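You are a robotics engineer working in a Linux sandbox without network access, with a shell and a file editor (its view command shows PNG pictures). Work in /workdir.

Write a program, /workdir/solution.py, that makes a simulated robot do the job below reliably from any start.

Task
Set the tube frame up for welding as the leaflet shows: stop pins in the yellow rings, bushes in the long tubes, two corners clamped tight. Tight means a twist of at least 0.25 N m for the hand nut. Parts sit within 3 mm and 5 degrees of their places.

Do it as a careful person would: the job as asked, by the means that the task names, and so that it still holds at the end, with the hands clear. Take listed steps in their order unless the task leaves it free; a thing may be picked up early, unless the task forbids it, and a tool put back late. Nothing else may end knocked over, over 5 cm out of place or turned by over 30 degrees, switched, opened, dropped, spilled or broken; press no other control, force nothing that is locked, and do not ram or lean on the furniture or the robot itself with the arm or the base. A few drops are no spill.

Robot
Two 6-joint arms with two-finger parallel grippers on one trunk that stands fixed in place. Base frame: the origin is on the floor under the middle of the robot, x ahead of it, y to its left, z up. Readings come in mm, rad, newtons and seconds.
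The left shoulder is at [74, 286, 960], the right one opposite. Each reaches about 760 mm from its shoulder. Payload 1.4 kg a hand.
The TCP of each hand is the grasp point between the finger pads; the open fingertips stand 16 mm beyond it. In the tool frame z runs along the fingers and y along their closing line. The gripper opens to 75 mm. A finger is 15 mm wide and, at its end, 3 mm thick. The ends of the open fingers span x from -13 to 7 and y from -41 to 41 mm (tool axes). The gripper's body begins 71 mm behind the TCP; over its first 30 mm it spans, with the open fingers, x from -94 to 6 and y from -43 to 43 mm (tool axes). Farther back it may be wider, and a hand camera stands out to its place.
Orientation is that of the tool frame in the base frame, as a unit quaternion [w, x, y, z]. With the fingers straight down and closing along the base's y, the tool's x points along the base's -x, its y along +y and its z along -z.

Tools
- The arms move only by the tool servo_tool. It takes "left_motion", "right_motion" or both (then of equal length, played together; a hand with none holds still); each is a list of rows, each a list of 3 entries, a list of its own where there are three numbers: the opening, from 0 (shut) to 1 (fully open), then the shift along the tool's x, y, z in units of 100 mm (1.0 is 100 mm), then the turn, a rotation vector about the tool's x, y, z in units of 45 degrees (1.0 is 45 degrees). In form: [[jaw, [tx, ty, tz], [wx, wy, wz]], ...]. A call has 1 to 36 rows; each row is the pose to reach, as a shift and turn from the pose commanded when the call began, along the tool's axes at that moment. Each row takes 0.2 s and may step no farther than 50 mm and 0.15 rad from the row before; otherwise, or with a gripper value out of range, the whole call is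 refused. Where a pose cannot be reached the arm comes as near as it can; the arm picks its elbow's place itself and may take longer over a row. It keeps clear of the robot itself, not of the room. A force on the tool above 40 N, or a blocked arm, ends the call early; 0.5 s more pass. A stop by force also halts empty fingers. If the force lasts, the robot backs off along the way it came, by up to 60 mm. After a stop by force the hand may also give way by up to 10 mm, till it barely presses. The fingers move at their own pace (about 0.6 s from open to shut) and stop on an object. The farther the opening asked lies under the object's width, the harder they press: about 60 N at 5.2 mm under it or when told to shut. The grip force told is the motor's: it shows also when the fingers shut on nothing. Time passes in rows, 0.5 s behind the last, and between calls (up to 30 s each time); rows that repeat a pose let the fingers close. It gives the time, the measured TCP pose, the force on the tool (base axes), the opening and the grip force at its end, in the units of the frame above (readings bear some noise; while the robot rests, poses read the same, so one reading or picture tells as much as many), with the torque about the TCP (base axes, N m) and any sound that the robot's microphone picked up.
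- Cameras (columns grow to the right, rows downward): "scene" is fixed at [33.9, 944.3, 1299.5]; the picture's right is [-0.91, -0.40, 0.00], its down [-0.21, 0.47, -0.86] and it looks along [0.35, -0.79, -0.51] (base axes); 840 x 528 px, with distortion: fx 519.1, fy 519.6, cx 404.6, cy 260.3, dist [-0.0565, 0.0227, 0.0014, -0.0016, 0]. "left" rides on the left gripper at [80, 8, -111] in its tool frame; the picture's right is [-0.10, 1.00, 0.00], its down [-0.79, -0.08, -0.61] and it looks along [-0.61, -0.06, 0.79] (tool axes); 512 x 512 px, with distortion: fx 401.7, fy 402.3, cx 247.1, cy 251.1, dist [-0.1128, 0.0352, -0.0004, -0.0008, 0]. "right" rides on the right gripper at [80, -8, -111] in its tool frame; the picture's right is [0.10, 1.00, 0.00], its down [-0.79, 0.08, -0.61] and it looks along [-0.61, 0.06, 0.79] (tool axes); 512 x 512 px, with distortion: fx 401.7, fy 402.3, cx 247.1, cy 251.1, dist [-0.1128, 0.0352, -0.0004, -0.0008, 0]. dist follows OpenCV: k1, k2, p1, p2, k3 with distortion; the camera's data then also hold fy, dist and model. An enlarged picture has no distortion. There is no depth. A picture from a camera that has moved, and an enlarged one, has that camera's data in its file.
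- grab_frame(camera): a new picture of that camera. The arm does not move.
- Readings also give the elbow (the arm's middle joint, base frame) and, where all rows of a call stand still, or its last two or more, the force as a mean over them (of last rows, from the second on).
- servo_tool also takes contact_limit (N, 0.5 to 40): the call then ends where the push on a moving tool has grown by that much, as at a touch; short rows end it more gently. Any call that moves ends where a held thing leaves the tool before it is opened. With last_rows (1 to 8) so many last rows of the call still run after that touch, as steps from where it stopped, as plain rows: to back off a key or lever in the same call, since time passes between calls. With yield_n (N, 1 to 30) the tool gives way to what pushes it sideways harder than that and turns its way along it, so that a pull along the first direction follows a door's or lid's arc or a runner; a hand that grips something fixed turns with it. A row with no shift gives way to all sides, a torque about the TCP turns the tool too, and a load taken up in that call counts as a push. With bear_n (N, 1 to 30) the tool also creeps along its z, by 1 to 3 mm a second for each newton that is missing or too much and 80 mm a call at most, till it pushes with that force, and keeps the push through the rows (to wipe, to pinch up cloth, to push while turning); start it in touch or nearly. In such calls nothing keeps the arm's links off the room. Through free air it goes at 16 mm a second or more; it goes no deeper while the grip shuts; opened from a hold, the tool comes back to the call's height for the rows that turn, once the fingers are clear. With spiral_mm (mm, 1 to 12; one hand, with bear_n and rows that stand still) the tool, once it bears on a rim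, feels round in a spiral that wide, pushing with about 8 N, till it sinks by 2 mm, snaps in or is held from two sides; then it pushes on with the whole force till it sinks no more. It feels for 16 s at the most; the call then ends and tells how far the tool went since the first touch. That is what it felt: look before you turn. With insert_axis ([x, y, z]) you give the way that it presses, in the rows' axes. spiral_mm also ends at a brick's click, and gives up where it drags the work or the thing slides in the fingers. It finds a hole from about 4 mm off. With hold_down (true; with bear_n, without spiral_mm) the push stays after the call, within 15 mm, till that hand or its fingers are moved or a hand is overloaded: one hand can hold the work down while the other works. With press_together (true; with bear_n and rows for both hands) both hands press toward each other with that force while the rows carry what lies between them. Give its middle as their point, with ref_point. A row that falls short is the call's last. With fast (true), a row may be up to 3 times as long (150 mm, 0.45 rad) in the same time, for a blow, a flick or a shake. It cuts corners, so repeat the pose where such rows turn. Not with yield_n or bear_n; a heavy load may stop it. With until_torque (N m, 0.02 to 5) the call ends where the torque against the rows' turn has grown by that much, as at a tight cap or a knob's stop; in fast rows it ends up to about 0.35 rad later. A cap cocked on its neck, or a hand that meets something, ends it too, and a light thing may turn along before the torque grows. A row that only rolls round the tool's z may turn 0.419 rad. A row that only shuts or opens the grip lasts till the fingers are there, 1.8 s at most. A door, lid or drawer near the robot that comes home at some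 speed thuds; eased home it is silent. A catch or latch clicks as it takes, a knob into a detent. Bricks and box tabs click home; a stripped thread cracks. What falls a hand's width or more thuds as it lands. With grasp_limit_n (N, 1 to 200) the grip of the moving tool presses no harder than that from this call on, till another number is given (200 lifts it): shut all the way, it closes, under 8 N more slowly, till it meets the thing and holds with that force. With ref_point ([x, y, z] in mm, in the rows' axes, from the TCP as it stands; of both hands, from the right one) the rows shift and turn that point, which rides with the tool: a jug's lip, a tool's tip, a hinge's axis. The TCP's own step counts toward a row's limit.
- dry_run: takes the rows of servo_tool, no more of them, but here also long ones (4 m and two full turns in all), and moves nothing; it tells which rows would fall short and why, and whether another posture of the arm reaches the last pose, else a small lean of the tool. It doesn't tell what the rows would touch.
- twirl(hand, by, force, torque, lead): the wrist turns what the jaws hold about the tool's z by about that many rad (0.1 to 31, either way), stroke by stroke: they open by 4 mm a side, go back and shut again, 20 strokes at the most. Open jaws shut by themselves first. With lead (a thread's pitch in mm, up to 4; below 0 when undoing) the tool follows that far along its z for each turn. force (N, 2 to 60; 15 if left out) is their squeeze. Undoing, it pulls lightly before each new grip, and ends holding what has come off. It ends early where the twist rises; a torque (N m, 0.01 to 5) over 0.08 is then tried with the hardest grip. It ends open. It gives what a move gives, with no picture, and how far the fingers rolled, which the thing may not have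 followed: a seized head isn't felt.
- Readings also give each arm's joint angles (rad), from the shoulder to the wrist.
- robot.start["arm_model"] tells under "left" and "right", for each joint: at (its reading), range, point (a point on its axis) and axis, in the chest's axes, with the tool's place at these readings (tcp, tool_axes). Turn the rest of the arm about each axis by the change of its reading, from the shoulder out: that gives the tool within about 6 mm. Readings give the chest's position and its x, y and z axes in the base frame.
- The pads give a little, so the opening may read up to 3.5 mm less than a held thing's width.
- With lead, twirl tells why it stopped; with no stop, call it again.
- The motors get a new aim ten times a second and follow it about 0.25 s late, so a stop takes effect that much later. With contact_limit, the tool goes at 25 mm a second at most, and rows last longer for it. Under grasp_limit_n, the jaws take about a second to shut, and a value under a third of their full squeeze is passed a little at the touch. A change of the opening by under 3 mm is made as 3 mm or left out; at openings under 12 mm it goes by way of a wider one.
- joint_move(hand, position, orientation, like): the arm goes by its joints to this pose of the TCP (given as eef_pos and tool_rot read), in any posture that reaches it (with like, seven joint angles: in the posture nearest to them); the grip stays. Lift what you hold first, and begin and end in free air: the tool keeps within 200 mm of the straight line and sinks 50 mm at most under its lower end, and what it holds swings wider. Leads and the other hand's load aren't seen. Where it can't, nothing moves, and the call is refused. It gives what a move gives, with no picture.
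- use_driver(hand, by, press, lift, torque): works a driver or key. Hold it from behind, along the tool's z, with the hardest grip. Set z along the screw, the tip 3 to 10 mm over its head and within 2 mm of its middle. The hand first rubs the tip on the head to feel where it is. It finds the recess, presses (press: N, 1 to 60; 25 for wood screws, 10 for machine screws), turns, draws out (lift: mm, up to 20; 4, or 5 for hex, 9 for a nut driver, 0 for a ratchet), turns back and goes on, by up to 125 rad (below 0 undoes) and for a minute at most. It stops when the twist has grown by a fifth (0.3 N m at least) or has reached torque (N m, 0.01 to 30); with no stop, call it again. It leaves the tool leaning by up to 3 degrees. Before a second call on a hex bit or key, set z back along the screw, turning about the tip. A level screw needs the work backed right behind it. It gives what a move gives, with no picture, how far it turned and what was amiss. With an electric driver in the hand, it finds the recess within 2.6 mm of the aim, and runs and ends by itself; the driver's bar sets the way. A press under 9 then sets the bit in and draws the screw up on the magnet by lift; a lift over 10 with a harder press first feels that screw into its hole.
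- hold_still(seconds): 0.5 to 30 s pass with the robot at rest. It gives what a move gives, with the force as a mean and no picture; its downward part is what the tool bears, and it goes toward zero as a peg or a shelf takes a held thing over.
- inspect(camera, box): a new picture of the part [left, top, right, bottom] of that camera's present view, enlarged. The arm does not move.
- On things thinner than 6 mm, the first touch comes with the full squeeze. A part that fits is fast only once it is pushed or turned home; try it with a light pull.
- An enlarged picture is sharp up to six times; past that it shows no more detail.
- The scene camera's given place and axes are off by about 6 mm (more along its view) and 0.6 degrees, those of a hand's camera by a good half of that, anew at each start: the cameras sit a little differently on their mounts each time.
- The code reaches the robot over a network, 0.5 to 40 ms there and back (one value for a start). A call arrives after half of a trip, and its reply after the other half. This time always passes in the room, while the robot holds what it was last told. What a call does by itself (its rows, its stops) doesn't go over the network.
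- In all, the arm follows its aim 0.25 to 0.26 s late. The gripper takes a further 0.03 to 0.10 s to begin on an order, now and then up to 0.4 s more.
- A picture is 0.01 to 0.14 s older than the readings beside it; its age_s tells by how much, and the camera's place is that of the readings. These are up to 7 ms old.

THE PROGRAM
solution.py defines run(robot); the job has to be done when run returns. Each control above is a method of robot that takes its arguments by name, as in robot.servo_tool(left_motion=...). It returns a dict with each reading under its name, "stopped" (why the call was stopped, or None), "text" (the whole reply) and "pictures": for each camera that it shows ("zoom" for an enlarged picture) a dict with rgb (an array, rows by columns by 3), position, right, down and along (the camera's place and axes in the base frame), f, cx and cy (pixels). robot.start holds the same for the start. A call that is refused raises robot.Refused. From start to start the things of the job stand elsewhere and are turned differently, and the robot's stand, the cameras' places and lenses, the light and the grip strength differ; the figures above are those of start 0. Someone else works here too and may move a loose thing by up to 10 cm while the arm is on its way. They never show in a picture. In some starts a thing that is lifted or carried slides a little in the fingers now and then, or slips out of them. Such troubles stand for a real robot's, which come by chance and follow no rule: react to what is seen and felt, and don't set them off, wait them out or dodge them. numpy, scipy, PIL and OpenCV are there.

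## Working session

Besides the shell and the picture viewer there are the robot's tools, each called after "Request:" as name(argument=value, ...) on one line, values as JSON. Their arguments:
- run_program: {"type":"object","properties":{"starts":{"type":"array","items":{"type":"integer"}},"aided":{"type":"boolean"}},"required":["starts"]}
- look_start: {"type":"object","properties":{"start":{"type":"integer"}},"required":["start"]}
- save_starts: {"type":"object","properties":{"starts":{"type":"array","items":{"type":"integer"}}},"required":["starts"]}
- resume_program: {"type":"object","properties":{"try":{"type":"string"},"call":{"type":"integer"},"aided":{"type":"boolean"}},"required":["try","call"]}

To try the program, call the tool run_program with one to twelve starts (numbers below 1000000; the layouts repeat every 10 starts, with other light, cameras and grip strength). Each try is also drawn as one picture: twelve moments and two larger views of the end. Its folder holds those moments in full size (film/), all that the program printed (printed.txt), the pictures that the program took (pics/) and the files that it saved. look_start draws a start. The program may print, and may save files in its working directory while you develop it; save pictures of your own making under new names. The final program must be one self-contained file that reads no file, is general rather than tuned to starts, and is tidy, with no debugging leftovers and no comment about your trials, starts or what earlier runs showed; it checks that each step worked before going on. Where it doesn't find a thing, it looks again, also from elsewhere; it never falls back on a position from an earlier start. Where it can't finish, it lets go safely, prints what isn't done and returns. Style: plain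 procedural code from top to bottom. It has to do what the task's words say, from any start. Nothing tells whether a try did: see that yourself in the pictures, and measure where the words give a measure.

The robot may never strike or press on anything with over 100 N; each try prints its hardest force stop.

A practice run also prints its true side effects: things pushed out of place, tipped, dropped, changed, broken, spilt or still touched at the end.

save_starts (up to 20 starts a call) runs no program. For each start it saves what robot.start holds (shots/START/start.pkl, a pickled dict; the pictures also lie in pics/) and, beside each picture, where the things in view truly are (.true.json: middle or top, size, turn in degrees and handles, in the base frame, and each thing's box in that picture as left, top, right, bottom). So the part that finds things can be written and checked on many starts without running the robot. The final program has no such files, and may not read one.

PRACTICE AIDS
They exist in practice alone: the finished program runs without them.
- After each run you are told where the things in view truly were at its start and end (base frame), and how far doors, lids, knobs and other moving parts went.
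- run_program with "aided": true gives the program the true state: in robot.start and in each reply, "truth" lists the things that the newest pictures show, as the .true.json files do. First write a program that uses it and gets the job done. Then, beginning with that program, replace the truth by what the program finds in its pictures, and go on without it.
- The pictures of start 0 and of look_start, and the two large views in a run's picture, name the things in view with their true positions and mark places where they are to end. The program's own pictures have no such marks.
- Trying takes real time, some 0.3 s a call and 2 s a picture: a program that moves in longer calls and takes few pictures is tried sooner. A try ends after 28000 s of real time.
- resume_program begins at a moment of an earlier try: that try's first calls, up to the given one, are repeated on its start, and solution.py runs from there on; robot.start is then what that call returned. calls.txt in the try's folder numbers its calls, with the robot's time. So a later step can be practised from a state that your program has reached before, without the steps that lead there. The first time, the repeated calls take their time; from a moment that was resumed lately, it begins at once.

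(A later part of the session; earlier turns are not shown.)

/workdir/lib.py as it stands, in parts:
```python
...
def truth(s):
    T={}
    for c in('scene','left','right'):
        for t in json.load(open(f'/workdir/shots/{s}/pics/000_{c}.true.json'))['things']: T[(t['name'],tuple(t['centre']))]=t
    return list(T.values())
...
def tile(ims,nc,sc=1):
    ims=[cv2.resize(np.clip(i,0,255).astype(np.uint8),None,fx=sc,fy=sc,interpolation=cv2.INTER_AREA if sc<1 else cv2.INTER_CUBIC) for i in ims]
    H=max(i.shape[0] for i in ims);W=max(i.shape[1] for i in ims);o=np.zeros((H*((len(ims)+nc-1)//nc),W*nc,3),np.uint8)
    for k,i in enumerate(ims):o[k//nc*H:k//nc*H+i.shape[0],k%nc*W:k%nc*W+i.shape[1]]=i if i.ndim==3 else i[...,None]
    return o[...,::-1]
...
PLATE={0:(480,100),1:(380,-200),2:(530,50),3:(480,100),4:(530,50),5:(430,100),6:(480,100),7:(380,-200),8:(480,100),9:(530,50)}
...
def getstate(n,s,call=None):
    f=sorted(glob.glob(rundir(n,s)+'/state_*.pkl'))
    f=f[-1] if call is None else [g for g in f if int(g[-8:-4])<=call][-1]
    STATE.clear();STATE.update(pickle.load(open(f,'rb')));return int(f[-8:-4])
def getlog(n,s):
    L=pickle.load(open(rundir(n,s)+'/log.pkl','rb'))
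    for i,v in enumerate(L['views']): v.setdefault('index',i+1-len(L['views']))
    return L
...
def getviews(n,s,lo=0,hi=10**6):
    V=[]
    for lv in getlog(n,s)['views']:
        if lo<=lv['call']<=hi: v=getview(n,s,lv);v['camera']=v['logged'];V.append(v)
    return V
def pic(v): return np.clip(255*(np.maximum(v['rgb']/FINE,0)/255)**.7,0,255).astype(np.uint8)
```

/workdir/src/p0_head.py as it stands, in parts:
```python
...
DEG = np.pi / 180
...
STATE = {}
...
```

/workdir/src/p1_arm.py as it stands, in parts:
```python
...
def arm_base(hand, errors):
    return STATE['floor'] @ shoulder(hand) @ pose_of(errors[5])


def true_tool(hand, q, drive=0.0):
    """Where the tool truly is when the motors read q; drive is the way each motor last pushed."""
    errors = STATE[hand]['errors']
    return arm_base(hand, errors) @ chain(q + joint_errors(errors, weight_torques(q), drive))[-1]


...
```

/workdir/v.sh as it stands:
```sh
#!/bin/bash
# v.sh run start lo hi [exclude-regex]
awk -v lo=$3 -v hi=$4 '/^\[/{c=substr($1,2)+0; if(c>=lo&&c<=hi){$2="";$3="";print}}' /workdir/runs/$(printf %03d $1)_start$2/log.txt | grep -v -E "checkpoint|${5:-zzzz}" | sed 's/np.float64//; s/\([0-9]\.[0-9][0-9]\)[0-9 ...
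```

```bash
cd /workdir; cat > t57.py <<'E'
from lib import *
getstate(20,49,870)
V=getviews(20,49,870,897)+getviews(20,49,996,996)
print([v['call'] for v in V])
cv2.imwrite('/tmp/m.png',tile([pic(v) for v in V[:8]],4,0.8))
for s in range(10):
    print(s,[(t['name'],np.round(np.array(t['centre'])-[*PLATE[s],774]).tolist(),t['tilt']) for t in truth(s) if t['tilt']>3 and 'pin' not in t['name']])
E
python3 t57.py; cat src/p4*.py src/p5*.py
```

```text
[870, 872, 881, 887, 891, 897, 996]
0 [('bronze bush', [162.0, -434.0, -23.0], 79)]
1 []
2 []
3 []
4 []
5 [('bronze bush', [62.0, -201.0, -23.0], 79)]
6 []
7 []
8 []
9 []
# ---------------------------------------------------------------- heights of the scene

CORNER, CELLS = np.array([-450.0, -800.0]), (1600, 950)


def part(kind, T, **more):
    return dict(kind=kind, T=T, placed=False, **more)


def solids_of(thing):
    return [carry(thing['T'], solid) for solid in SHAPES[thing['kind']]['solids']]


def raise_to(heights, solid):
    corners = np.round((solid[:, :2] - CORNER) * 16).astype(np.int32)
    cv2.fillConvexPoly(heights, cv2.convexHull(corners), float(solid[:, 2].max()), shift=4)


def height_map(things, without=()):
    """The height of whatever stands at each square millimetre."""
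    solids = [box((-127.5, 127.5), (-177.5, 177.5), (0,))] + [circle(5, STUD_TOP) + stud for stud in STUDS]
    solids.append(carry(STATE['floor'], box((-200, 172), (-400, 400), (842,))))
    for thing in things:
        if not any(thing is other for other in without):
            solids += solids_of(thing) + [carry(thing['T'], extra) for extra in SHAPES[thing['kind']].get('extras', [])]
    heights = np.full(CELLS, TABLE, np.float32)
    for solid in sorted(solids, key=lambda solid: solid[:, 2].max()):
        raise_to(heights, solid)
    return heights


def height_at(heights, points):
    cells = (points[..., :2] - CORNER + 0.5).astype(int)
    return heights[cells[..., 1].clip(0, CELLS[0] - 1), cells[..., 0].clip(0, CELLS[1] - 1)]


# ---------------------------------------------------------------- finding parts by their outlines

def spread_along(view, loop, spacing):
    """Points at even steps in the picture round a closed loop, and the way the loop runs at each."""
    loop = np.vstack([loop, loop[:1]])
    runs = np.diff(pixels(view, loop), axis=0)
    ends = np.r_[0, np.cumsum(length(runs) + 1e-6)]
    at = np.linspace(0, ends[-1], int(np.clip(ends[-1] / spacing, 10, 160)), endpoint=False) + 0.01
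    points = np.stack([np.interp(at, ends, column) for column in loop.T], 1)
    runs = runs[np.searchsorted(ends, at).clip(1, len(runs)) - 1]
    return points, np.stack([runs[:, 1], -runs[:, 0]], 1) / (length(runs)[:, None] + 1e-9)


def outline(view, kind, T, heights=None):
    """Points on the part's edges as the view shows them, their outward normals and the tint that falls there."""
    shape = SHAPES[kind]
    spacing = max(2.5, view['K'][0, 0] * 2.0 / length(T[:3, 3] - view['camera'][:3, 3]))
    found = []
    solids = [carry(T, solid) for solid in shape.get('seen', shape['solids'])]
    flats = [pixels(view, solid).astype(np.float32) for solid in solids]
    orders = [cv2.convexHull(flat, returnPoints=False)[:, 0] for flat in flats]
    for index, (solid, order) in enumerate(zip(solids, orders)):
        points, normals = spread_along(view, solid[order], spacing)
        beside, keep = pixels(view, points) + normals, np.ones(len(points), bool)
        for other in range(len(solids)):
            if other != index:
                corners = flats[other][orders[other]]
                runs, to = np.roll(corners, -1, 0) - corners, beside[:, None] - corners
                keep &= (runs[:, 0] * to[..., 1] - runs[:, 1] * to[..., 0] < 0).any(1)
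        found.append((points[keep], normals[keep], np.tile(shape['tint'], (keep.sum(), 1))))
    for loop, normal in shape['faces']:
        towards = view['camera'][:3, 3] - carry(T, loop).mean(0)
        if towards @ T[:3, :3] @ normal > 0.1 * length(towards):
            points, normals = spread_along(view, carry(T, loop), spacing)
            found.append((points, -normals, np.tile(BRIGHT * shape['tint'].any(), (len(points), 1))))
    points, normals, tints = (np.vstack(column) for column in zip(*found))
    keep = visible(view, pixels(view, points)) & ((points - view['camera'][:3, 3]) @ view['camera'][:3, 2] > 30)
    if heights is not None:
        towards = view['camera'][:3, 3] - points
        sight = points[:, None] + (towards / length(towards)[:, None])[:, None] * np.arange(2, 80, 3)[:, None]
        keep &= (sight[..., 2] > height_at(heights, sight) - 0.5).all(1)
    return points[keep], normals[keep], tints[keep], keep.mean()


def fall(steps, tints):
    """Colour steps as drops of their tints; where the tint is nil, a step of any kind counts."""
    return np.where(tints.any(-1), (steps * tints).sum(-1), length(steps) / 3 ** 0.5)


def contrast(view, uv, normals, tints, gap):
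    """How clear an edge of the right kind and direction lies at each point: about 1 for a clear one."""
    inner, outer = colours_at(view, uv - gap * normals), colours_at(view, uv + gap * normals)
    drop, light = fall(inner - outer, tints), (inner + outer) @ BRIGHT / 2
    if tints.any():
        return np.clip(drop / (0.26 * light + 3), -0.5, 1)
    runs = gap * normals[:, ::-1] * [1, -1]
    along = fall(colours_at(view, uv - runs) - colours_at(view, uv + runs), tints)
    return np.clip((1.15 * drop ** 2 - 1.8 * along ** 2) / (drop ** 2 + (view['grain'] + 0.01 * light + 0.1) ** 2), -0.4, 1.1)


def match(view, kind, T, heights=None):
    """The share of the outline that lies on sharp edges in the view, and the share of it that the view can show."""
    points, normals, tints, shown = outline(view, kind, T, heights)
    if len(points) < 8:
        return 0.0, 0.0
    return float(np.mean(contrast(view, pixels(view, points), normals, tints, 1.3))), shown


def edge_misses(view, kind, T, nudges, reach, heights):
    """Per outline point: how it moves with each nudge of the part, how far off the nearest edge lies within the
    reach, and the weight of that."""
    points, normals, tints, _ = outline(view, kind, T, heights)
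    if len(points) < 8:
        return np.zeros((0, len(nudges) + 2))
    uv, offsets = pixels(view, points), np.linspace(-reach, reach, 21)
    colours = colours_at(view, uv[:, None] + normals[:, None] * offsets[:, None], cv2.INTER_CUBIC)
    falls = fall(-np.gradient(colours, offsets, axis=1), tints[:, None])
    miss, slope = steepest(falls, offsets, 1 - 0.5 * (offsets / reach) ** 2)
    trust = np.clip(slope / (0.05 * colours.mean((1, 2)) + 1), 0, 1) ** 2 * min(1, 30 / len(points)) / 0.1
    return np.c_[((pixels(view, carry(nudges, points)) - uv) * normals).sum(-1).T, miss, trust]


def refine(views, kind, T, frame, spread, heights=None, reaches=(5, 3, 2, 2)):
    """Fit the outline to the edges. spread gives the doubt of T along and about the axes of frame."""
    spread, step, start = np.array(spread, float), np.zeros(6), inverse(frame) @ T
    for reach in reaches:
        nudges = frame @ pose_of((step + 0.01 * np.eye(6)) * spread) @ start @ inverse(T)
        rows = np.vstack([edge_misses(view, kind, T, nudges, reach, heights) for view in views])
        effect, miss, trust, change = rows[:, :6] / 0.01, rows[:, 6], rows[:, 7], np.zeros(6)
        for scale in np.array([1, 0.5, 0.3, 0.2, 0.2]) * reach:
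            weight = trust / (1 + ((miss - effect @ change) / scale) ** 2) ** 2
            change = np.linalg.solve((effect.T * weight) @ effect + np.eye(6), effect.T @ (weight * miss) - step)
        step = step + change
        T = frame @ pose_of(step * spread) @ start
    return T


def radius_of(kind):
    return length(np.vstack(SHAPES[kind]['solids'])[:, :2]).max()


def best_views(views, kind, T, heights, count=3):
    views = [view for view in views if length(view['camera'][:3, 3] - T[:3, 3]) < 700
             and abs(pixels(view, T[None, :3, 3]) - 280).max() < 400]
    worth = np.array([outline(view, kind, T, heights)[3] / length(view['camera'][:3, 3] - T[:3, 3]) ** 2
                      for view in views])
    return [views[index] for index in np.argsort(-worth)[:count] if worth[index] > 0.12 * worth.max()]


def slide(views, kind, T, offsets, step, heights):
    """The best of the poses that the offsets make of T, and how well it fits all the views."""
    total, count = np.zeros(len(offsets)), 10.0
    for view in views:
        points, normals, tints, _ = outline(view, kind, T, heights)
        if len(points):
            every = slice(None, None, 1 + len(points) // 70)
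            uv = pixels(view, points[every] + offsets[:, None])
            gap = max(1.5, 0.8 * step * view['K'][0, 0] / length(view['camera'][:3, 3] - T[:3, 3]))
            total += (contrast(view, uv, normals[every], tints[every], gap) * visible(view, uv)).sum(1)
            count += uv.shape[1]
    return total.max() / count, shift(offsets[total.argmax()]) @ T


def square(radius, step, first=X, second=Y):
    line = np.arange(-round(radius / step), round(radius / step) + 1) * step
    return (line[:, None, None] * first + line[:, None] * second).reshape(-1, 3)


def doubt_of(kind, T, across, height):
    """The spread for a part that rests on something and may be shifted and turned on it."""
    round_part = SHAPES[kind]['period'] == 0 and abs(T[2, 2]) > 0.9
    return [across, across, height, 1e-4, 1e-4, 1e-4 if round_part else 3 / radius_of(kind)]


def spot_again(view, thing):
    """Like locate for one close view, which may be a flat one: there a wrong height looks like a long way off."""
    kind, T, heights = thing['kind'], thing['T'], height_map(STATE['things'], [thing])
    ray = unit(T[:3, 3] - view['camera'][:3, 3])
    across = unit(np.cross(ray, Z))
    up = np.cross(across, ray)
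    T = slide([view], kind, T, square(8, 2, across, up * [1, 1, 0.3] / (up ** 2 @ [1, 1, 0.3])), 2, heights)[1]
    T = refine([view], kind, T, shift(T[:3, 3]), doubt_of(kind, T, 2, 1.1), heights)
    return match(view, kind, T, heights)[0], T


def locate(views, kind, guesses, radius, heights):
    """The part's pose near one of the guesses, each a (bonus, pose), and its score of about 1 for a clear fit."""
    views = best_views(views, kind, guesses[0][1], heights)
    if not views:
        return 0.0, guesses[0][1]
    slid = sorted(((bonus, *slide(views, kind, T, square(radius, 3), 3, heights)) for bonus, T in guesses),
                  key=lambda found: -found[0] - found[1])
    results = []
    for bonus, _, T in slid[:4]:
        fits = [refine([view], kind, T, shift(T[:3, 3]), doubt_of(kind, T, 2.5, 0.7), heights) for view in views]
        scores, shown = np.array([match(view, kind, fit, heights) for view, fit in zip(views, fits)]).T
        best = fits[np.argmax(scores * np.minimum(shown, 0.7) - 0.03 * np.arange(len(fits)))]
        best[2, 3] = T[2, 3]
        results.append((bonus + scores @ shown / (shown.sum() + 0.08), bonus, best))
    score, bonus, T = max(results, key=lambda found: found[0])
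    return score - bonus, T


def ways_to_rest(kind, spot, yaw, support):
    """Guesses for a part seen at the spot; yaw is known for long parts only. Rare ways have a malus."""
    shape, guesses = SHAPES[kind], []
    rests = shape['rests'] + [(0, shape['rests'][0][1] - shape['shank'])] if 'shank' in shape and support > TABLE \
        else shape['rests']
    for roll, middle in rests:
        if radius_of(kind) > 40:
            yaws = yaw + np.add.outer([0, np.pi][:shape['period'] // 180], np.array([-4, 0, 4]) / radius_of(kind))
        else:
            yaws = np.arange(0, max(shape['period'], 1) if roll % 180 == 0 else 360, 15) * DEG
        bonus = 0 if roll == 0 or ('shank' in shape and roll < 180) else -0.08
        guesses += [(bonus, shift([*spot[:2], support + middle]) @ spin(Z, angle) @ spin(X, roll * DEG))
                    for angle in yaws.ravel()]
    return guesses


def likeness(rgb, seen, kind):
    """How much each cell of a top view, 3 mm wide, looks like the part."""
    shape, grey = SHAPES[kind], rgb @ BRIGHT
    hue, colourful, _ = cv2.split(cv2.cvtColor(np.maximum(rgb, 1), cv2.COLOR_RGB2HSV))
    if shape['hue'] is not None:
        return np.exp(-(((hue - shape['hue'] + 180) % 360 - 180) / 14) ** 2) * np.clip(colourful * 5 - 1.5, 0, 1)
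    kernel = cv2.getStructuringElement(cv2.MORPH_ELLIPSE, (17, 17))
    if kind == 'pin':
        ground = cv2.morphologyEx((grey * seen).astype(np.float32), cv2.MORPH_CLOSE, kernel)
        return np.clip((1 - grey / (ground + 1) - 0.1) / 0.3, 0, 1) * np.clip(4 - colourful * 7, 0, 1)
    ground = cv2.morphologyEx(np.where(seen, grey, 255).astype(np.float32), cv2.MORPH_OPEN, kernel)
    return np.clip((grey / (ground + 1) - 1.05) / 0.25, 0, 1) * np.clip(3 - colourful * 7, 0, 1)


def likely_spots(views, kind, heights, near, within):
    """Places whose look from above resembles the part, the best first, as (spot, yaw, support)."""
    xs, ys = np.arange(-270, 420, 3.0), np.arange(-690, 690, 3.0)
    cells = np.stack(np.broadcast_arrays(xs, ys[:, None], 0.0), -1)
    size, long_part, peaks = int(radius_of(kind) / 3) + 6, radius_of(kind) > 40, []
    cover = height_at(heights, cells)
    level = height_at(height_map([thing for thing in STATE['things'] if thing['kind'] != 'leaflet']), cells)
    for support in (TABLE, 0.0, 25.0):
        fit_to_bear = (abs(level - support) < 6) & (cover < support + 6) & (length(cells[..., :2] - near[:2]) < within)
        if not fit_to_bear.any():
            continue
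        top = support + (24 if 'shank' in SHAPES[kind] else 2 * SHAPES[kind]['rests'][0][1])
        total, weight = np.zeros(cells.shape[:2]), 0.02
        for view in views:
            uv, ray = pixels(view, cells + top * Z), view['camera'][:3, 3] - cells - top * Z
            seen = visible(view, uv) & (length(ray) < 700)
            if seen.any():
                worth = seen * (300 / length(ray)) ** 3
                total, weight = total + worth * likeness(colours_at(view, uv), seen, kind), weight + worth
        picture = (total / weight).astype(np.float32)
        yaws = np.arange(0, np.pi, 5 / radius_of(kind)) if long_part else np.zeros(1)
        answers = []
        for yaw in yaws:
            stencil = np.zeros((2 * size + 1,) * 2, np.float32)
            corners = carry(spin(Z, yaw), np.vstack(SHAPES[kind]['solids']))[:, :2] / 3 + size
            cv2.fillConvexPoly(stencil, cv2.convexHull(np.round(corners).astype(np.int32)), 1)
            rim = cv2.dilate(stencil, np.ones((9, 9))) - cv2.dilate(stencil, np.ones((3, 3)))
            stencil = stencil / stencil.sum() - 0.7 * rim / rim.sum()
            if kind == 'washer':
                stencil[size - 1:size + 2, size - 1:size + 2] -= 0.5 / 9
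            answers.append(cv2.filter2D(picture, -1, stencil))
        answer = np.max(answers, 0) * fit_to_bear
        answer[(cells[..., 0] < -215) | (abs(cells[..., 1]) > 620)] *= 0.4
        for _ in range(80):
            row, column = np.unravel_index(answer.argmax(), answer.shape)
            spot, worth = cells[row, column], answer[row, column]
            if worth < 0.1:
                break
            peaks.append((worth, spot, yaws[np.argmax([a[row, column] for a in answers])], level[row, column]))
            answer[max(0, row - 6):row + 7, max(0, column - 6):column + 7] = 0
    return [peak[1:] for peak in sorted(peaks, key=lambda peak: -peak[0])]


def discover(views, kind, wanted, near, within, sure=0.8):
    """Add up to the wanted number of clear finds of this kind to the things. Gives the doubtful ones, best first."""
    things, doubtful = STATE['things'], []
    heights = height_map(things)
    for spot, yaw, support in likely_spots(views, kind, heights, near, within)[:70 if kind == 'pin' else 20]:
        if height_at(heights, spot) > support + 8:
            continue
        score, T = locate(views, kind, ways_to_rest(kind, spot, yaw, support), 21, heights)
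        thing = part(kind, T, score=score)
        sunk = height_at(heights, T[:3, 3]) - np.vstack(solids_of(thing))[:, 2].min()
        if score < 0.55 or not -4 < sunk < 4 + SHAPES[kind].get('shank', 0) * (support > TABLE and T[2, 2] > 0.9):
            continue
        if score < sure:
            doubtful += [thing] * all(length((other['T'] - T)[:3, 3]) > 15 for other in doubtful)
            continue
        things.append(thing)
        heights, wanted = height_map(things), wanted - 1
        if not wanted:
            return []
    doubtful = [thing for thing in doubtful if height_at(heights, thing['T'][:3, 3]) < thing['T'][2, 3] + 8]
    return sorted(doubtful, key=lambda thing: -thing['score'])


def find_leaflet(views):
    T = shift([220, 0, TABLE + 6])
    views = best_views(views, 'leaflet', T, None, 6)
    for radius, step, yaws in ((130, 12, np.arange(-28, 29, 4)), (12, 3, np.arange(-3, 4))):
        score, T = max((slide(views, 'leaflet', T @ spin(Z, yaw * DEG), square(radius, step), step, None)
                        for yaw in yaws), key=lambda found: found[0])
    return [part('leaflet', T, score=score)] if score > 0.4 else []
```

View /tmp/m.png

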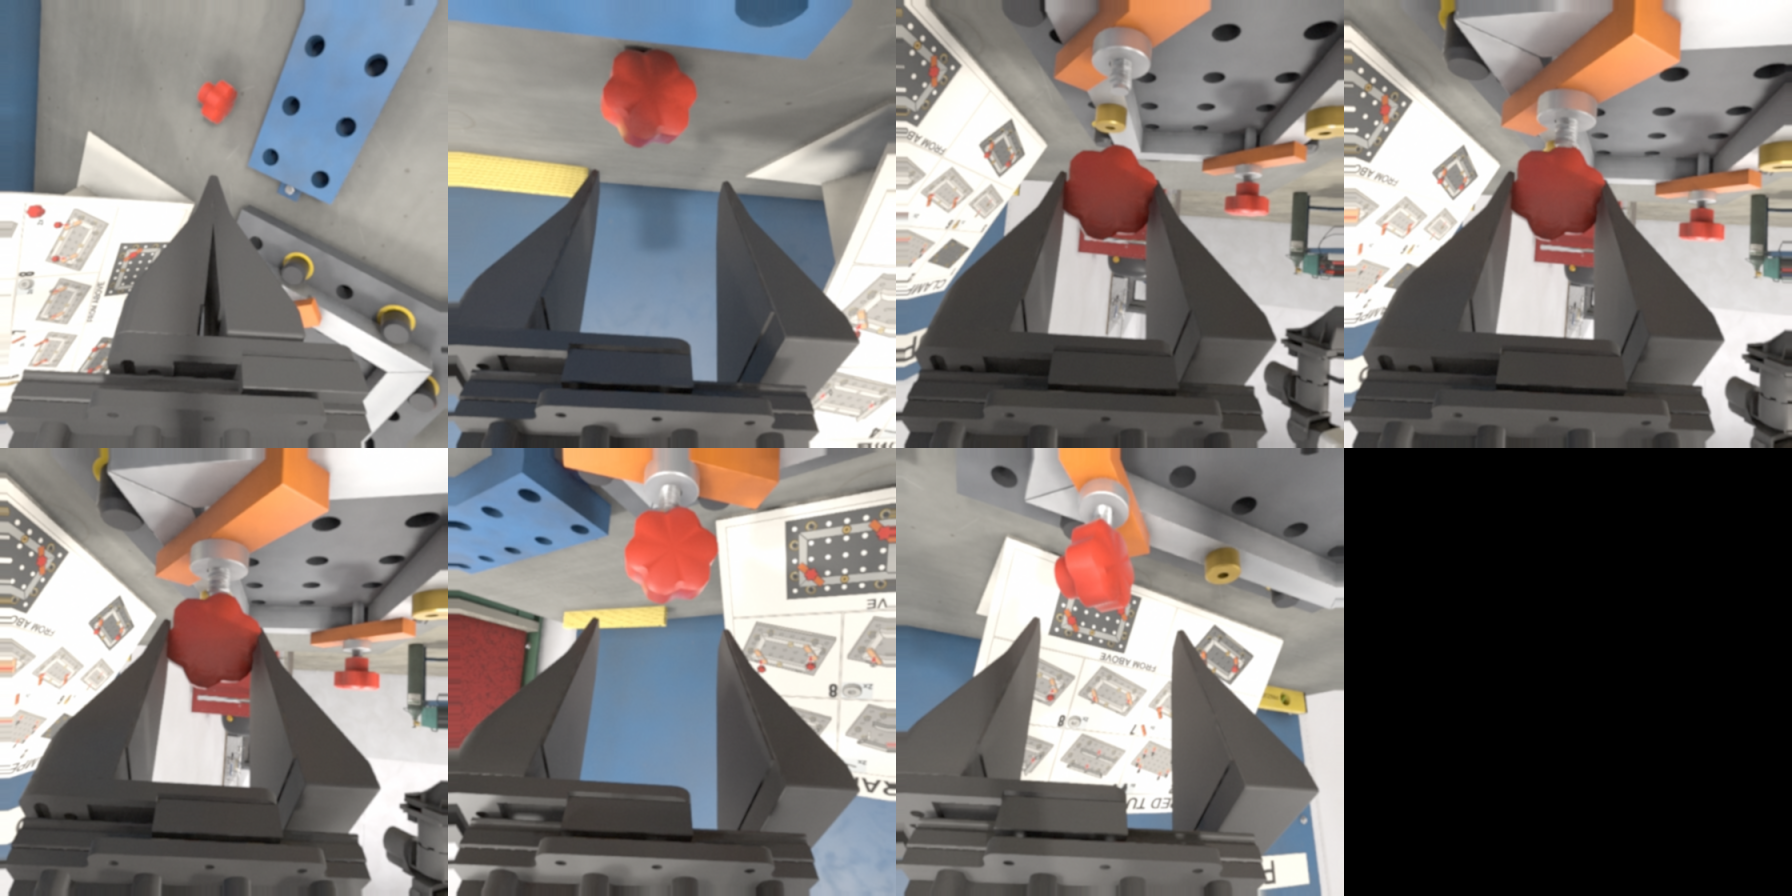

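```bash
cd /workdir; ./v.sh 20 47 505 585 'sight' 170 | cut -c1-150 | head -48; cat > t57.py <<'E'
from lib import *
getstate(20,47,505)
L=getlog(20,47)
print(arm_base('right',STATE['right']['errors'])[:3,3])
for m in L['moves']:
    if 505<=m['call']<=514:
        T=true_tool('right',m['read']); print(m['call'],len(m['commands']),T[:3,3],T[:3,2],T[:3,0],m['read']/DEG,m['force'])
V=getviews(20,47,505,521)
print([v['call'] for v in V])
cv2.imwrite('/tmp/m.png',tile([pic(v) for v in V[:4]],4,0.8))
E
python3 t57.py
```

```text
[505 PUT bar 0.95 [ 0. -0. 0.7] [ 0.26 -0.3 0.61]
[505 DRAG bar [ 334.63 -338.78 -27. ] [0. 0. 1.] right 4.71 1.44 39.16 [-85. 0. 0.] [50. 50.]
[508 seen bar 0.98 [-0. -0. 0.] [ 0.96 -1.04 -1.92]
[509 trim [-1.79 1.5 -2.65 0. ] [-0.03 1.29 -0.99 0.13 -0.24 -0.41]
[510 trim [-0.66 0.94 0. -0. ] [ 0.02 0.92 -0.13 0.05 -0.14 -0.21]
[511 touch [ 1.42 0.62 -0.44 -0.54 -0.4 -0.3 ] [ 0.01 1.26 -0.34 0.5 -0.12 -0.19]
[513 drawn [ 5.02 -6.71 15.29] [-0.65 0.85 2.39 5.55 1.13 -0.97]
[521 REVIEWED 3 {'bar': 0} [('bar', (0.94), array([ 334., -340., -27.]), array([-0., -0., 1.]))]
[521 DRAGGED [ 334.39 -339.68 -27. 77.88 -0. -0. 1. ] [ 287.99 -324.54 -27. 141.86 -0. 0. 1. ]
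[521 DRAG bar [ 334.39 -339.68 -27. ] [-0. -0. 1.] right 4.95 1.52 39.16 [-85. 0. 0.] [50. 50.]
[523 seen bar 0.94 [ 0. -0. 0.53] [ 0.54 -0.81 -1.67]
[524 trim [-0.67 1.59 0. 0. ] [-0.04 1.08 -0.69 -0.31 -0.28 -0.54]
[525 trim [-0.83 0.15 0. 0. ] [-0.01 0.89 -0.55 0.05 0. -0.38]
[526 touch [ 0.4 0.62 -0.61 -0.14 -0.11 -0. ] [-0.02 1.07 -0.14 -0.76 -0.03 -0.33]
[528 drawn [ 6.26 -5.84 15.32] [-0.49 0.91 1.92 6.14 1.46 -0.57]
[536 REVIEWED 3 {'bar': 0} [('bar', (0.97), array([ 335., -338., -27.]), array([0., 0., 1.]))]
[536 DRAGGED [ 334.77 -337.98 -27. 77.73 0. 0. 1. ] [ 288.16 -325.91 -27. 141.23 0. -0. 1. ]
[536 DRAG bar [ 334.77 -337.98 -27. ] [0. 0. 1.] right 5.34 1.51 39.16 [-85. 0. 0.] [50. 50.]
[539 seen bar 0.96 [ 0. -0. -0.19] [ 1.53 -2.61 -1.38]
[540 trim [0.32 2.6 0. 0. ] [-0.01 0.98 -0.46 -0.45 -0.22 -0.13]
[541 trim [-1.87 -0.64 0. -0. ] [-0.1 0.83 -0.5 0.15 -0.18 -0.2 ]
[542 trim [-1.45 0.85 0. -0. ] [-0.03 0.83 -0.5 0.47 0.18 -0.11]
[543 trim [ 0.62 -0.78 0. 0. ] [-0.07 0.87 -0.78 0.27 -0.23 -0.23]
[544 touch [ 2.76 0.92 4.08 -0.45 -0.78 -0.53] [ 0.02 1.43 -0.66 -0.02 -0.09 -0.12]
[546 drawn [ 6.59 -5.73 15.49] [-0.58 0.86 1.89 5.73 1.12 -0.77]
[554 REVIEWED 3 {'bar': 0} [('bar', (0.92), array([ 334., -339., -27.]), array([ 0., -0., 1.]))]
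[554 DRAGGED [ 333.7 -339.31 -27. 77.18 0. -0. 1. ] [ 288.59 -324.28 -27. 141.14 -0. 0. 1. ]
[554 DRAG bar [ 333.7 -339.31 -27. ] [ 0. -0. 1.] right 5.8 0.81 39.16 [-137.87 24.31 0. ] [50. 50.]
[556 seen bar 0.94 [-0. -0. 0.19] [ 2.74 -1.09 -1.52]
[557 trim [-1.22 1.46 0. 0. ] [-0.09 0.83 -0.65 0.13 -0.17 -0.26]
[558 trim [-0.95 0.69 0. 0. ] [-0.09 0.69 -0.82 0.82 -0.31 -0.25]
[559 touch [ 2.96 -0.13 1.01 0.06 -0.66 -0.25] [-0.05 1.08 -0.39 0.1 -0.33 -0.26]
[561 drawn [ 7.64 -4.8 14.71] [-0.26 0.65 1.64 5.82 0.78 -0.67]
[569 REVIEWED 3 {'bar': 0} [('bar', (0.95), array([ 335., -340., -27.]), array([ 0., -0., 1.]))]
[569 DRAGGED [ 335.03 -340.11 -27. 76.11 0. -0. 1. ] [ 239.99 -293.41 -27. 154.92 0. 0. 1. ]
[569 DRAG bar [ 335.03 -340.11 -27. ] [ 0. -0. 1.] right 6.96 1.52 39.16 [-131.56 47.88 0. ] [50. 50.]
[572 seen bar 0.98 [-0. -0. 0.01] [ 1.3 -1.05 -2.02]
[573 trim [-3.01 2.82 -2.35 0. ] [-0.07 1.08 -0.54 0.54 -0.32 -0.38]
[574 trim [-0.28 0.49 0. -0. ] [-0.05 0.99 -0.55 0.53 -0.27 -0.25]
[575 touch [ 2.1 1.5 1.9 -0.57 -0.36 -0.37] [-0.03 1.05 -0.05 0.03 -0.07 -0.14]
[576 REPLY | stops so far: 1, the hardest at 40 N | stopped in row 25 (right hand): the force on the tool passed its limit at 40 N (the readings are f
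[576 MISHAP the right arm stopped: stopped in row 25 (right hand): the force on the tool passed its limit at 40 N (the readings are from after the sto
[585 REVIEWED 3 {'bar': 0} [('bar', (0.97), array([ 336., -339., -27.]), array([0., 0., 1.]))]
[585 DRAG bar [ 336.06 -339.15 -27. ] [0. 0. 1.] right 6.73 1.26 39.16 [-85. 0. 0.] [50. 50.]
[-300.55  -99.52  180.87]
506 13 [ 155.15 -163.41   68.57] [ 0.49  0.   -0.87] [-0.8   0.39 -0.44] [-10.8   31.26  98.19  17.09  86.15  16.91] [-2.8, 1.4, 1.2]
507 13 [ 333.32 -306.32   33.2 ] [ 0.75 -0.16 -0.64] [-0.13  0.92 -0.38] [-22.82  67.57  53.78   3.76  83.01  56.39] [-4.4, 1.5, 2.1]
509 7 [ 335.53 -305.81    6.78] [ 0.76 -0.14 -0.64] [-0.16  0.91 -0.39] [-22.9   71.32  52.61   0.9   81.98  54.59] [-3.9, 1.4, 0.5]
510 1 [ 334.62 -304.99    3.39] [ 0.76 -0.13 -0.64] [-0.17  0.91 -0.39] [-22.95  71.69  52.49   0.98  81.59  54.39] [2.7, -1.7, 0.5]
511 5 [ 335.07 -304.93   -8.37] [ 0.76 -0.13 -0.63] [-0.17  0.91 -0.39] [-22.94  73.09  52.7   -0.98  81.58  54.37] [1.0, -0.3, 1.2]
512 24 [ 309.44 -302.14  -24.01] [ 0.72 -0.12 -0.69] [-0.19  0.91 -0.36] [-23.65  70.18  59.86  -0.99  81.38  53.4 ] [2.0, -0.7, 4.9]
513 24 [ 243.95 -298.9   -22.99] [ 0.73 -0.12 -0.68] [-0.2   0.91 -0.37] [-26.57  57.38  87.48 -16.1   78.9   51.  ] [4.5, -1.0, 3.0]
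514 4 [ 247.01 -297.36  -18.28] [ 0.73 -0.11 -0.67] [-0.2   0.91 -0.37] [-26.41  57.12  87.07 -15.82  78.5   51.19] [-3.9, 1.9, 1.0]
[505, 508, 517, 519, 521]
```

View /tmp/m.png

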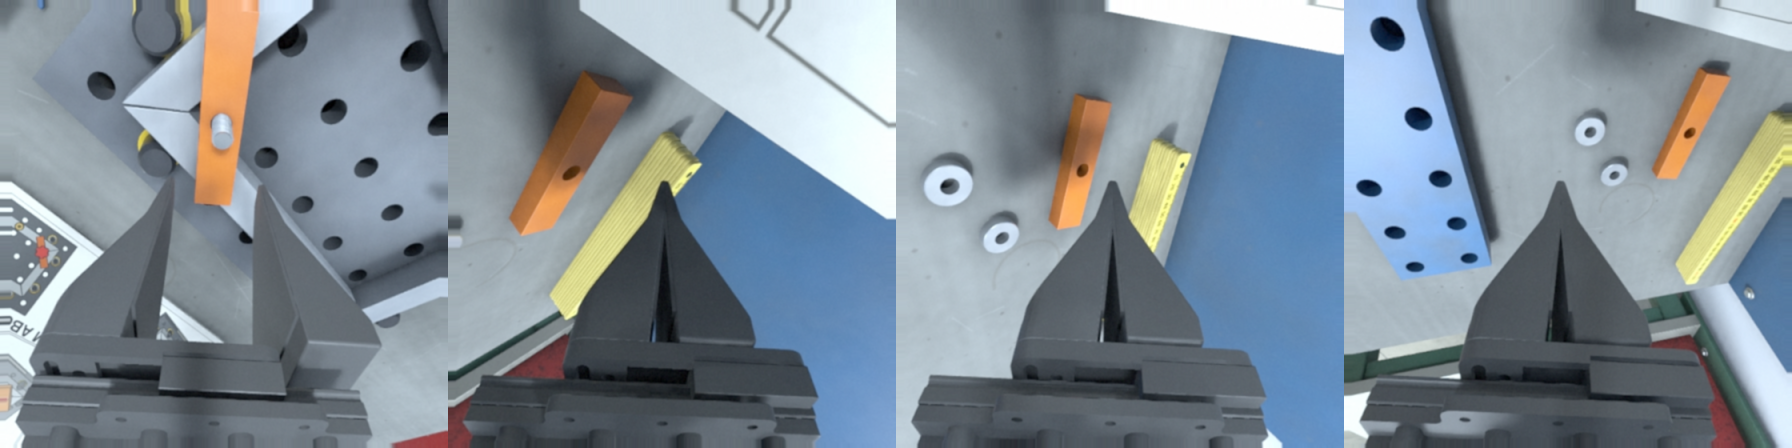

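```bash
cd /workdir; for s in 41 42 44 45 46 48 49; do echo "== $s"; ./v.sh 20 $s 0 1500 zzzz 150 | grep -E "MOVE (long|short)|INSPECT (long|short)|PUT (long|short)" | sed 's/ tube//; s/ gaps.*//' | awk '/INSPECT/{printf "%s %s %s | ", $1, $3, substr($0,index($0,$5)); n++; if(n%2==0)print ""; next} /MOVE/{print ""; print; n=0}' | grep -v '^$' | cut -c1-170; done; ls runs/020_start41
```

```text
== 41
[308 MOVE long [ -0.37 219.57 -21.5 ] [-75. 0.] right 0.1 [0/0>0/0
[332 MOVE long [ 32.85 288.76 -21.5 ] [75. 0.] right 1.1 [19/0>20/0
[366 long [75.84 -0.66 12.44] -90.06 1.07 0.06 | [366 long [-75.92 2.01 12.5 ] 89.96 2.21 0.04 | 
[366 MOVE long [-75.92 2.01 12.5 ] [-75. 0.] right 0.0 [0/0>0/0
[399 long [75.84 -0.6 12.44] -90.05 1.04 0.05 | [399 long [-75.26 -1.42 12.46] 89.97 1.44 0.03 | 
[399 MOVE short [ 59.58 510.95 -21.5 ] [ 0. 125.] left 0.3 [9/0>9/0
[423 MOVE short [117.94 364.86 -21.5 ] [ 25. 225.] left 2.7 [0/0>0/0
[439 MOVE short [ 24.59 222.48 -21.5 ] [ -0. -125.] right 0.3 [10/0>9/0
[468 long [75.97 -0.54 12.42] -89.99 1.11 0.01 | [468 long [-75.22 -1.53 12.49] 89.98 1.54 0.02 | 
[468 short [468 INSPECT short 0.97 [ 2.62 124.87 12.41] 0.24 2.62 0.24 | [468 short [468 INSPECT short 0.94 [ 1.87 -125.57 12.56] 179.72 1.96 0.28 | 
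[468 MOVE short [ 2.62 124.87 12.41] [ 0. 125.] right 0.0 [0/0>0/0
[499 long [75.92 -0.54 12.39] -90.02 1.07 0.02 | [499 long [-75.54 -1.83 12.41] 90.21 1.91 0.21 | 
[499 short [499 INSPECT short 0.99 [ -4.01 125.69 12.59] -0.16 4.07 0.16 | [499 short [499 INSPECT short 0.97 [ 2.12 -125.7 12.59] 179.67 2.24 0.33 | 
[499 MOVE short [ -4.01 125.69 12.59] [ 0. 125.] right 0.0 [0/0>0/0
[529 long [75.87 -0.7 12.43] -90.02 1.11 0.03 | [529 long [-75.64 -1.59 12.39] 90.23 1.72 0.23 | 
[529 short [529 INSPECT short 0.94 [ -2.29 125.17 12.47] 0.22 2.29 0.23 | [529 short [529 INSPECT short 0.98 [ 1.98 -125.7 12.53] 179.67 2.1 0.33 | 
[616 long [75.91 -0.35 12.41] -90.04 0.98 0.04 | [616 long [-75.56 -3.15 12.42] 90.18 3.2 0.18 | 
[616 short [616 INSPECT short 0.97 [ -2.44 125.18 12.44] 0.23 2.45 0.23 | [616 short [616 INSPECT short 0.97 [ 1.7 -125.69 12.51] 179.7 1.83 0.3 | 
== 42
[952 MOVE long [-23.65 225.96 -21.5 ] [-75. 0.] left 0.1 [0/0>0/0
[975 MOVE long [ 58.81 280.47 -21.5 ] [75. 0.] left 3.4 [30/0>32/12
[1001 long [-75.07 -1.71 12.5 ] 90.13 1.72 0.13 | [1001 long [73.13 -1.41 12.48] -89.76 2.34 0.24 | 
[1001 MOVE long [73.13 -1.41 12.48] [75. 0.] left 4.8 [-30/-6>-30/-5
[1031 long [-75.09 -1.7 12.52] 90.13 1.71 0.13 | [1031 long [75.26 -1.65 12.49] -89.65 1.67 0.35 | 
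[1031 MOVE long [-75.09 -1.7 12.52] [-75. 0.] left 0.0 [0/0>0/0
[1064 long [-75.42 -1.41 12.5 ] 89.97 1.47 0.03 | [1064 long [75.35 -1.96 12.42] -89.76 2.0 0.24 | 
[1064 MOVE long [75.35 -1.96 12.42] [75. 0.] left 5.0 [-30/-6>-30/-5
[1101 long [-75.44 -1.45 12.5 ] 89.96 1.52 0.04 | [1101 long [75.11 -1.74 12.5 ] -90.5 1.75 0.5 | 
[1101 MOVE short [126.63 425.02 -21.5 ] [ 0. 125.] left 1.8 [35/0>35/0
[1122 MOVE short [-99.48 383.23 -21.5 ] [ -0. -125.] left 2.1 [35/0>35/0
[1149 long [-75.53 -1.46 12.51] 89.81 1.55 0.19 | [1149 long [75.69 -1.46 12.49] -89.95 1.61 0.05 | 
[1149 short [1149 INSPECT short 0.97 [ 0.05 124.91 12.45] 0.42 0.12 0.42 | [1149 short [1149 INSPECT short 0.82 [ -1.43 -125.92 12.49] -179.97 1.7 0.03 | 
[1254 long [-75.57 -1.36 12.48] 89.9 1.47 0.1 | [1254 long [75.65 -1.11 12.47] -90.04 1.29 0.04 | 
[1254 short [1254 INSPECT short 0.93 [ 0.24 125. 12.46] 0.45 0.24 0.45 | [1254 short [1254 INSPECT short 0.93 [ 0.76 -126.02 12.54] -179.99 1.27 0.01 | 
== 44
[824 MOVE long [-37.85 242.28 -21.5 ] [-75. 0.] left 0.1 [0/0>0/0
[846 MOVE long [ -7.69 294.71 -21.5 ] [75. 0.] left 3.6 [30/0>32/12
[878 long [-75.59 2.35 12.52] 89.77 2.42 0.23 | [878 long [74.89 -2.5 12.47] -90.5 2.5 0.5 | 
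[878 MOVE long [74.89 -2.5 12.47] [75. 0.] left 5.2 [-23/-12>-23/-12
[911 long [-75.55 2.44 12.51] 89.8 2.5 0.2 | [911 long [76.01 -1.46 12.5 ] -90.06 1.78 0.06 | 
[911 MOVE long [-75.55 2.44 12.51] [-75. 0.] left 0.0 [0/0>0/0
[944 long [-75.74 1.13 12.51] 89.97 1.35 0.03 | [944 long [76.09 -1.45 12.46] -90.04 1.81 0.04 | 
[944 MOVE short [ 39.97 377.14 -21.5 ] [ 0. 125.] left 0.6 [9/0>9/0
[962 MOVE short [ 87.9 478.56 -21.5 ] [-175. -125.] left 6.9 [38/6>38/0
[979 MOVE short [-175.38 -126.81 -21.5 ] [ -0. -125.] right 0.6 [20/0>20/0
[1008 long [-75.74 1.22 12.5 ] 89.89 1.42 0.11 | [1008 long [76.12 -1.62 12.46] -90.02 1.97 0.02 | 
[1008 short [1008 INSPECT short 1.01 [ 0.06 -124.55 12.49] 179.51 0.46 0.49 | [1008 short [1008 INSPECT short 0.89 [ -0.64 125.45 12.46] 0.01 0.78 0.01 | 
[1100 long [-75.75 0.84 12.51] 89.99 1.13 0.01 | [1100 long [76.23 -2.67 12.42] -90.12 2.94 0.12 | 
[1100 short [1100 INSPECT short 0.73 [ 0.32 -124.74 12.48] 179.42 0.41 0.58 | [1100 short [1100 INSPECT short 0.87 [ -0.96 125.01 12.62] -0.1 0.97 0.1 | 
== 45
[918 MOVE long [-23.18 298.41 -21.5 ] [75. 0.] left 0.7 [20/0>20/0
[937 MOVE long [-25.16 198.8 -21.5 ] [-75. 0.] left 3.5 [11/-5>9/0
[967 long [75.8 -1.39 12.51] -90.0 1.61 0.0 | [967 long [-74.88 0.03 12.5 ] 89.76 0.12 0.24 | 
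[967 MOVE long [75.8 -1.39 12.51] [75. 0.] left 0.0 [0/0>0/0
[1001 long [75.87 -0.21 12.48] -90.01 0.9 0.01 | [1001 long [-74.86 -0.06 12.48] 89.75 0.16 0.25 | 
[1001 MOVE short [-103.8 389.39 -21.5 ] [ -0. -125.] left 0.7 [10/0>9/0
[1017 MOVE short [-68.34 526.19 -21.5 ] [-75. 475.] left 2.5 [0/0>0/0
[1036 MOVE short [-76.26 472.84 -21.5 ] [ 0. 125.] left 0.2 [0/0>0/0
[1064 long [75.74 -0.22 12.54] -89.99 0.77 0.01 | [1064 long [-75.03 -0.04 12.48] 89.82 0.06 0.18 | 
[1064 short [1064 INSPECT short 0.97 [ -1. 125.28 12.5 ] -0.04 1.04 0.04 | [1064 short [1064 INSPECT short 0.85 [ 0.82 -125.45 12.5 ] -179.7 0.93 0.3 | 
[1232 long [75.75 -0.05 12.53] -89.96 0.75 0.04 | [1232 long [-75.04 0.05 12.43] 89.82 0.09 0.18 | 
[1232 short [1232 INSPECT short 0.97 [ -1.01 125.28 12.48] -0.08 1.05 0.08 | [1232 short [1232 INSPECT short 0.97 [ 0.23 -125.47 12.47] -179.81 0.53 0.19 | 
== 46
[341 MOVE long [ 44.02 216.41 -21.5 ] [-75. 0.] left 0.1 [0/0>0/0
[368 MOVE long [ 40.35 305.61 -21.5 ] [75. 0.] left 1.4 [30/0>29/0
[396 long [75.83 -0.04 12.47] -89.97 0.83 0.03 | [396 long [-75.52 1.36 12.45] 89.85 1.45 0.15 | 
[396 MOVE short [-23.82 377.28 -21.5 ] [ -0. -125.] left 0.8 [19/0>20/0
[417 MOVE short [ 45.16 522.88 -21.5 ] [ 25. 425.] left 3.7 [30/0>29/0
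[439 MOVE short [ 29.23 428.93 -21.5 ] [ 0. 125.] left 0.2 [0/0>0/0
[473 long [75.79 -0.23 12.46] -90.02 0.82 0.02 | [473 long [-75.7 1.13 12.45] 90.01 1.33 0.01 | 
[473 short [473 INSPECT short 0.93 [ -0.88 -123.59 12.46] -179.47 1.66 0.53 | [473 short [473 INSPECT short 0.93 [ -0.42 124.97 12.49] 0.13 0.42 0.13 | 
[604 long [75.81 -0.04 12.45] -89.99 0.81 0.01 | [604 long [-75.75 1.61 12.47] 90.04 1.77 0.04 | 
[604 short [604 INSPECT short 0.82 [ -0.93 -123.55 12.45] -179.43 1.73 0.57 | [604 short [604 INSPECT short 0.87 [ 2.21 124.98 12.5 ] 0.2 2.21 0.21 | 
== 48
[555 MOVE long [-80.43 222.04 -21.5 ] [75. 0.] left 1.1 [19/0>20/0
[580 MOVE long [119.33 294.1 -21.5 ] [ 75. 325.] left 3.0 [20/0>20/0
[600 MOVE long [ 79.84 326.68 -21.5 ] [-75. 0.] left 0.2 [0/0>0/0
[634 long [-75.12 -4.62 12.48] 90.3 4.62 0.3 | [634 long [75.81 -1.12 12.47] -90.0 1.38 0.0 | 
[634 MOVE long [-75.12 -4.62 12.48] [-75. 0.] left 0.0 [0/0>0/0
[668 long [-75.77 0.86 12.5 ] 89.96 1.16 0.04 | [668 long [76.12 -1.68 12.43] -89.84 2.02 0.16 | 
[668 MOVE long [76.12 -1.68 12.43] [75. 0.] left 0.1 [-9/0>-9/0
[702 long [-75.83 0.77 12.47] 89.9 1.13 0.1 | [702 long [75.54 -0.88 12.56] -90.16 1.04 0.16 | 
[702 MOVE short [-106.41 370.8 -21.5 ] [ -0. -125.] left 0.8 [19/0>20/0
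[724 MOVE short [ 67.37 479.84 -21.5 ] [ 0. 125.] left 2.7 [-6/-6>0/0
[757 long [-75.91 1.28 12.52] 89.94 1.57 0.07 | [757 long [75.53 -1.21 12.52] -90.21 1.32 0.21 | 
[757 short [757 INSPECT short 0.93 [ -0.9 124.81 12.52] -0.36 0.92 0.36 | [757 short [757 INSPECT short 0.88 [ 0.35 -124.86 12.43] 179.49 0.38 0.51 | 
[897 long [-75.94 1.21 12.51] 89.93 1.53 0.07 | [897 long [75.56 -1.48 12.51] -90.17 1.58 0.17 | 
[897 short [897 INSPECT short 0.86 [ -0.86 124.81 12.49] -0.33 0.88 0.33 | [897 short [897 INSPECT short 0.96 [ -1.12 -124.74 12.41] 179.51 1.16 0.49 | 
== 49
[442 MOVE long [ 13.8 221.09 -21.5 ] [-75. 0.] left 0.2 [10/0>9/0
[462 MOVE long [ 2.3 308.36 -21.5 ] [75. 0.] left 4.1 [0/0>-17/-18
[505 long [73.66 0.62 12.48] -89.85 1.48 0.15 | [505 long [-74.46 -0.05 12.49] 89.81 0.54 0.19 | 
[505 MOVE short [ 41.33 460.12 -21.5 ] [ 0. 125.] left 2.2 [11/-6>9/0
[537 MOVE short [-132.33 471.06 -21.5 ] [ -0. -125.] left 2.2 [35/0>35/0
[563 long [73.71 0.64 12.46] -89.81 1.44 0.19 | [563 long [-75.36 -0.65 12.48] 89.7 0.75 0.3 | 
[563 short [563 INSPECT short 0.94 [ 0.25 125.9 12.48] 0.2 0.93 0.2 | [563 short [563 INSPECT short 1.0 [ -1.05 -124.51 12.5 ] -179.72 1.16 0.28 | 
[678 long [73.89 0.55 12.48] -89.84 1.24 0.16 | [678 long [-75.34 1.28 12.46] 89.74 1.33 0.27 | 
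[678 short [678 INSPECT short 0.9 [ 0.12 125.89 12.5 ] 0.11 0.89 0.11 | [678 short [678 INSPECT short 0.8 [ -2.59 -124.55 12.53] -179.87 2.63 0.13 | 
calls.txt
film
film.png
log.pkl
log.txt
pics
printed.txt
solution.py
state_0089.pkl
state_0099.pkl
state_0109.pkl
state_0120.pkl
state_0136.pkl
state_0154.pkl
state_0173.pkl
state_0190.pkl
state_0207.pkl
state_0230.pkl
state_0248.pkl
state_0271.pkl
state_0284.pkl
state_0308.pkl
state_0332.pkl
state_0366.pkl
state_0399.pkl
state_0423.pkl
state_0439.pkl
state_0468.pkl
state_0499.pkl
state_0529.pkl
state_0548.pkl
state_0568.pkl
state_0591.pkl
state_0616.pkl
state_0627.pkl
state_0644.pkl
state_0664.pkl
state_0684.pkl
state_0706.pkl
state_0734.pkl
state_0760.pkl
state_0791.pkl
state_0820.pkl
state_0847.pkl
state_0879.pkl
```

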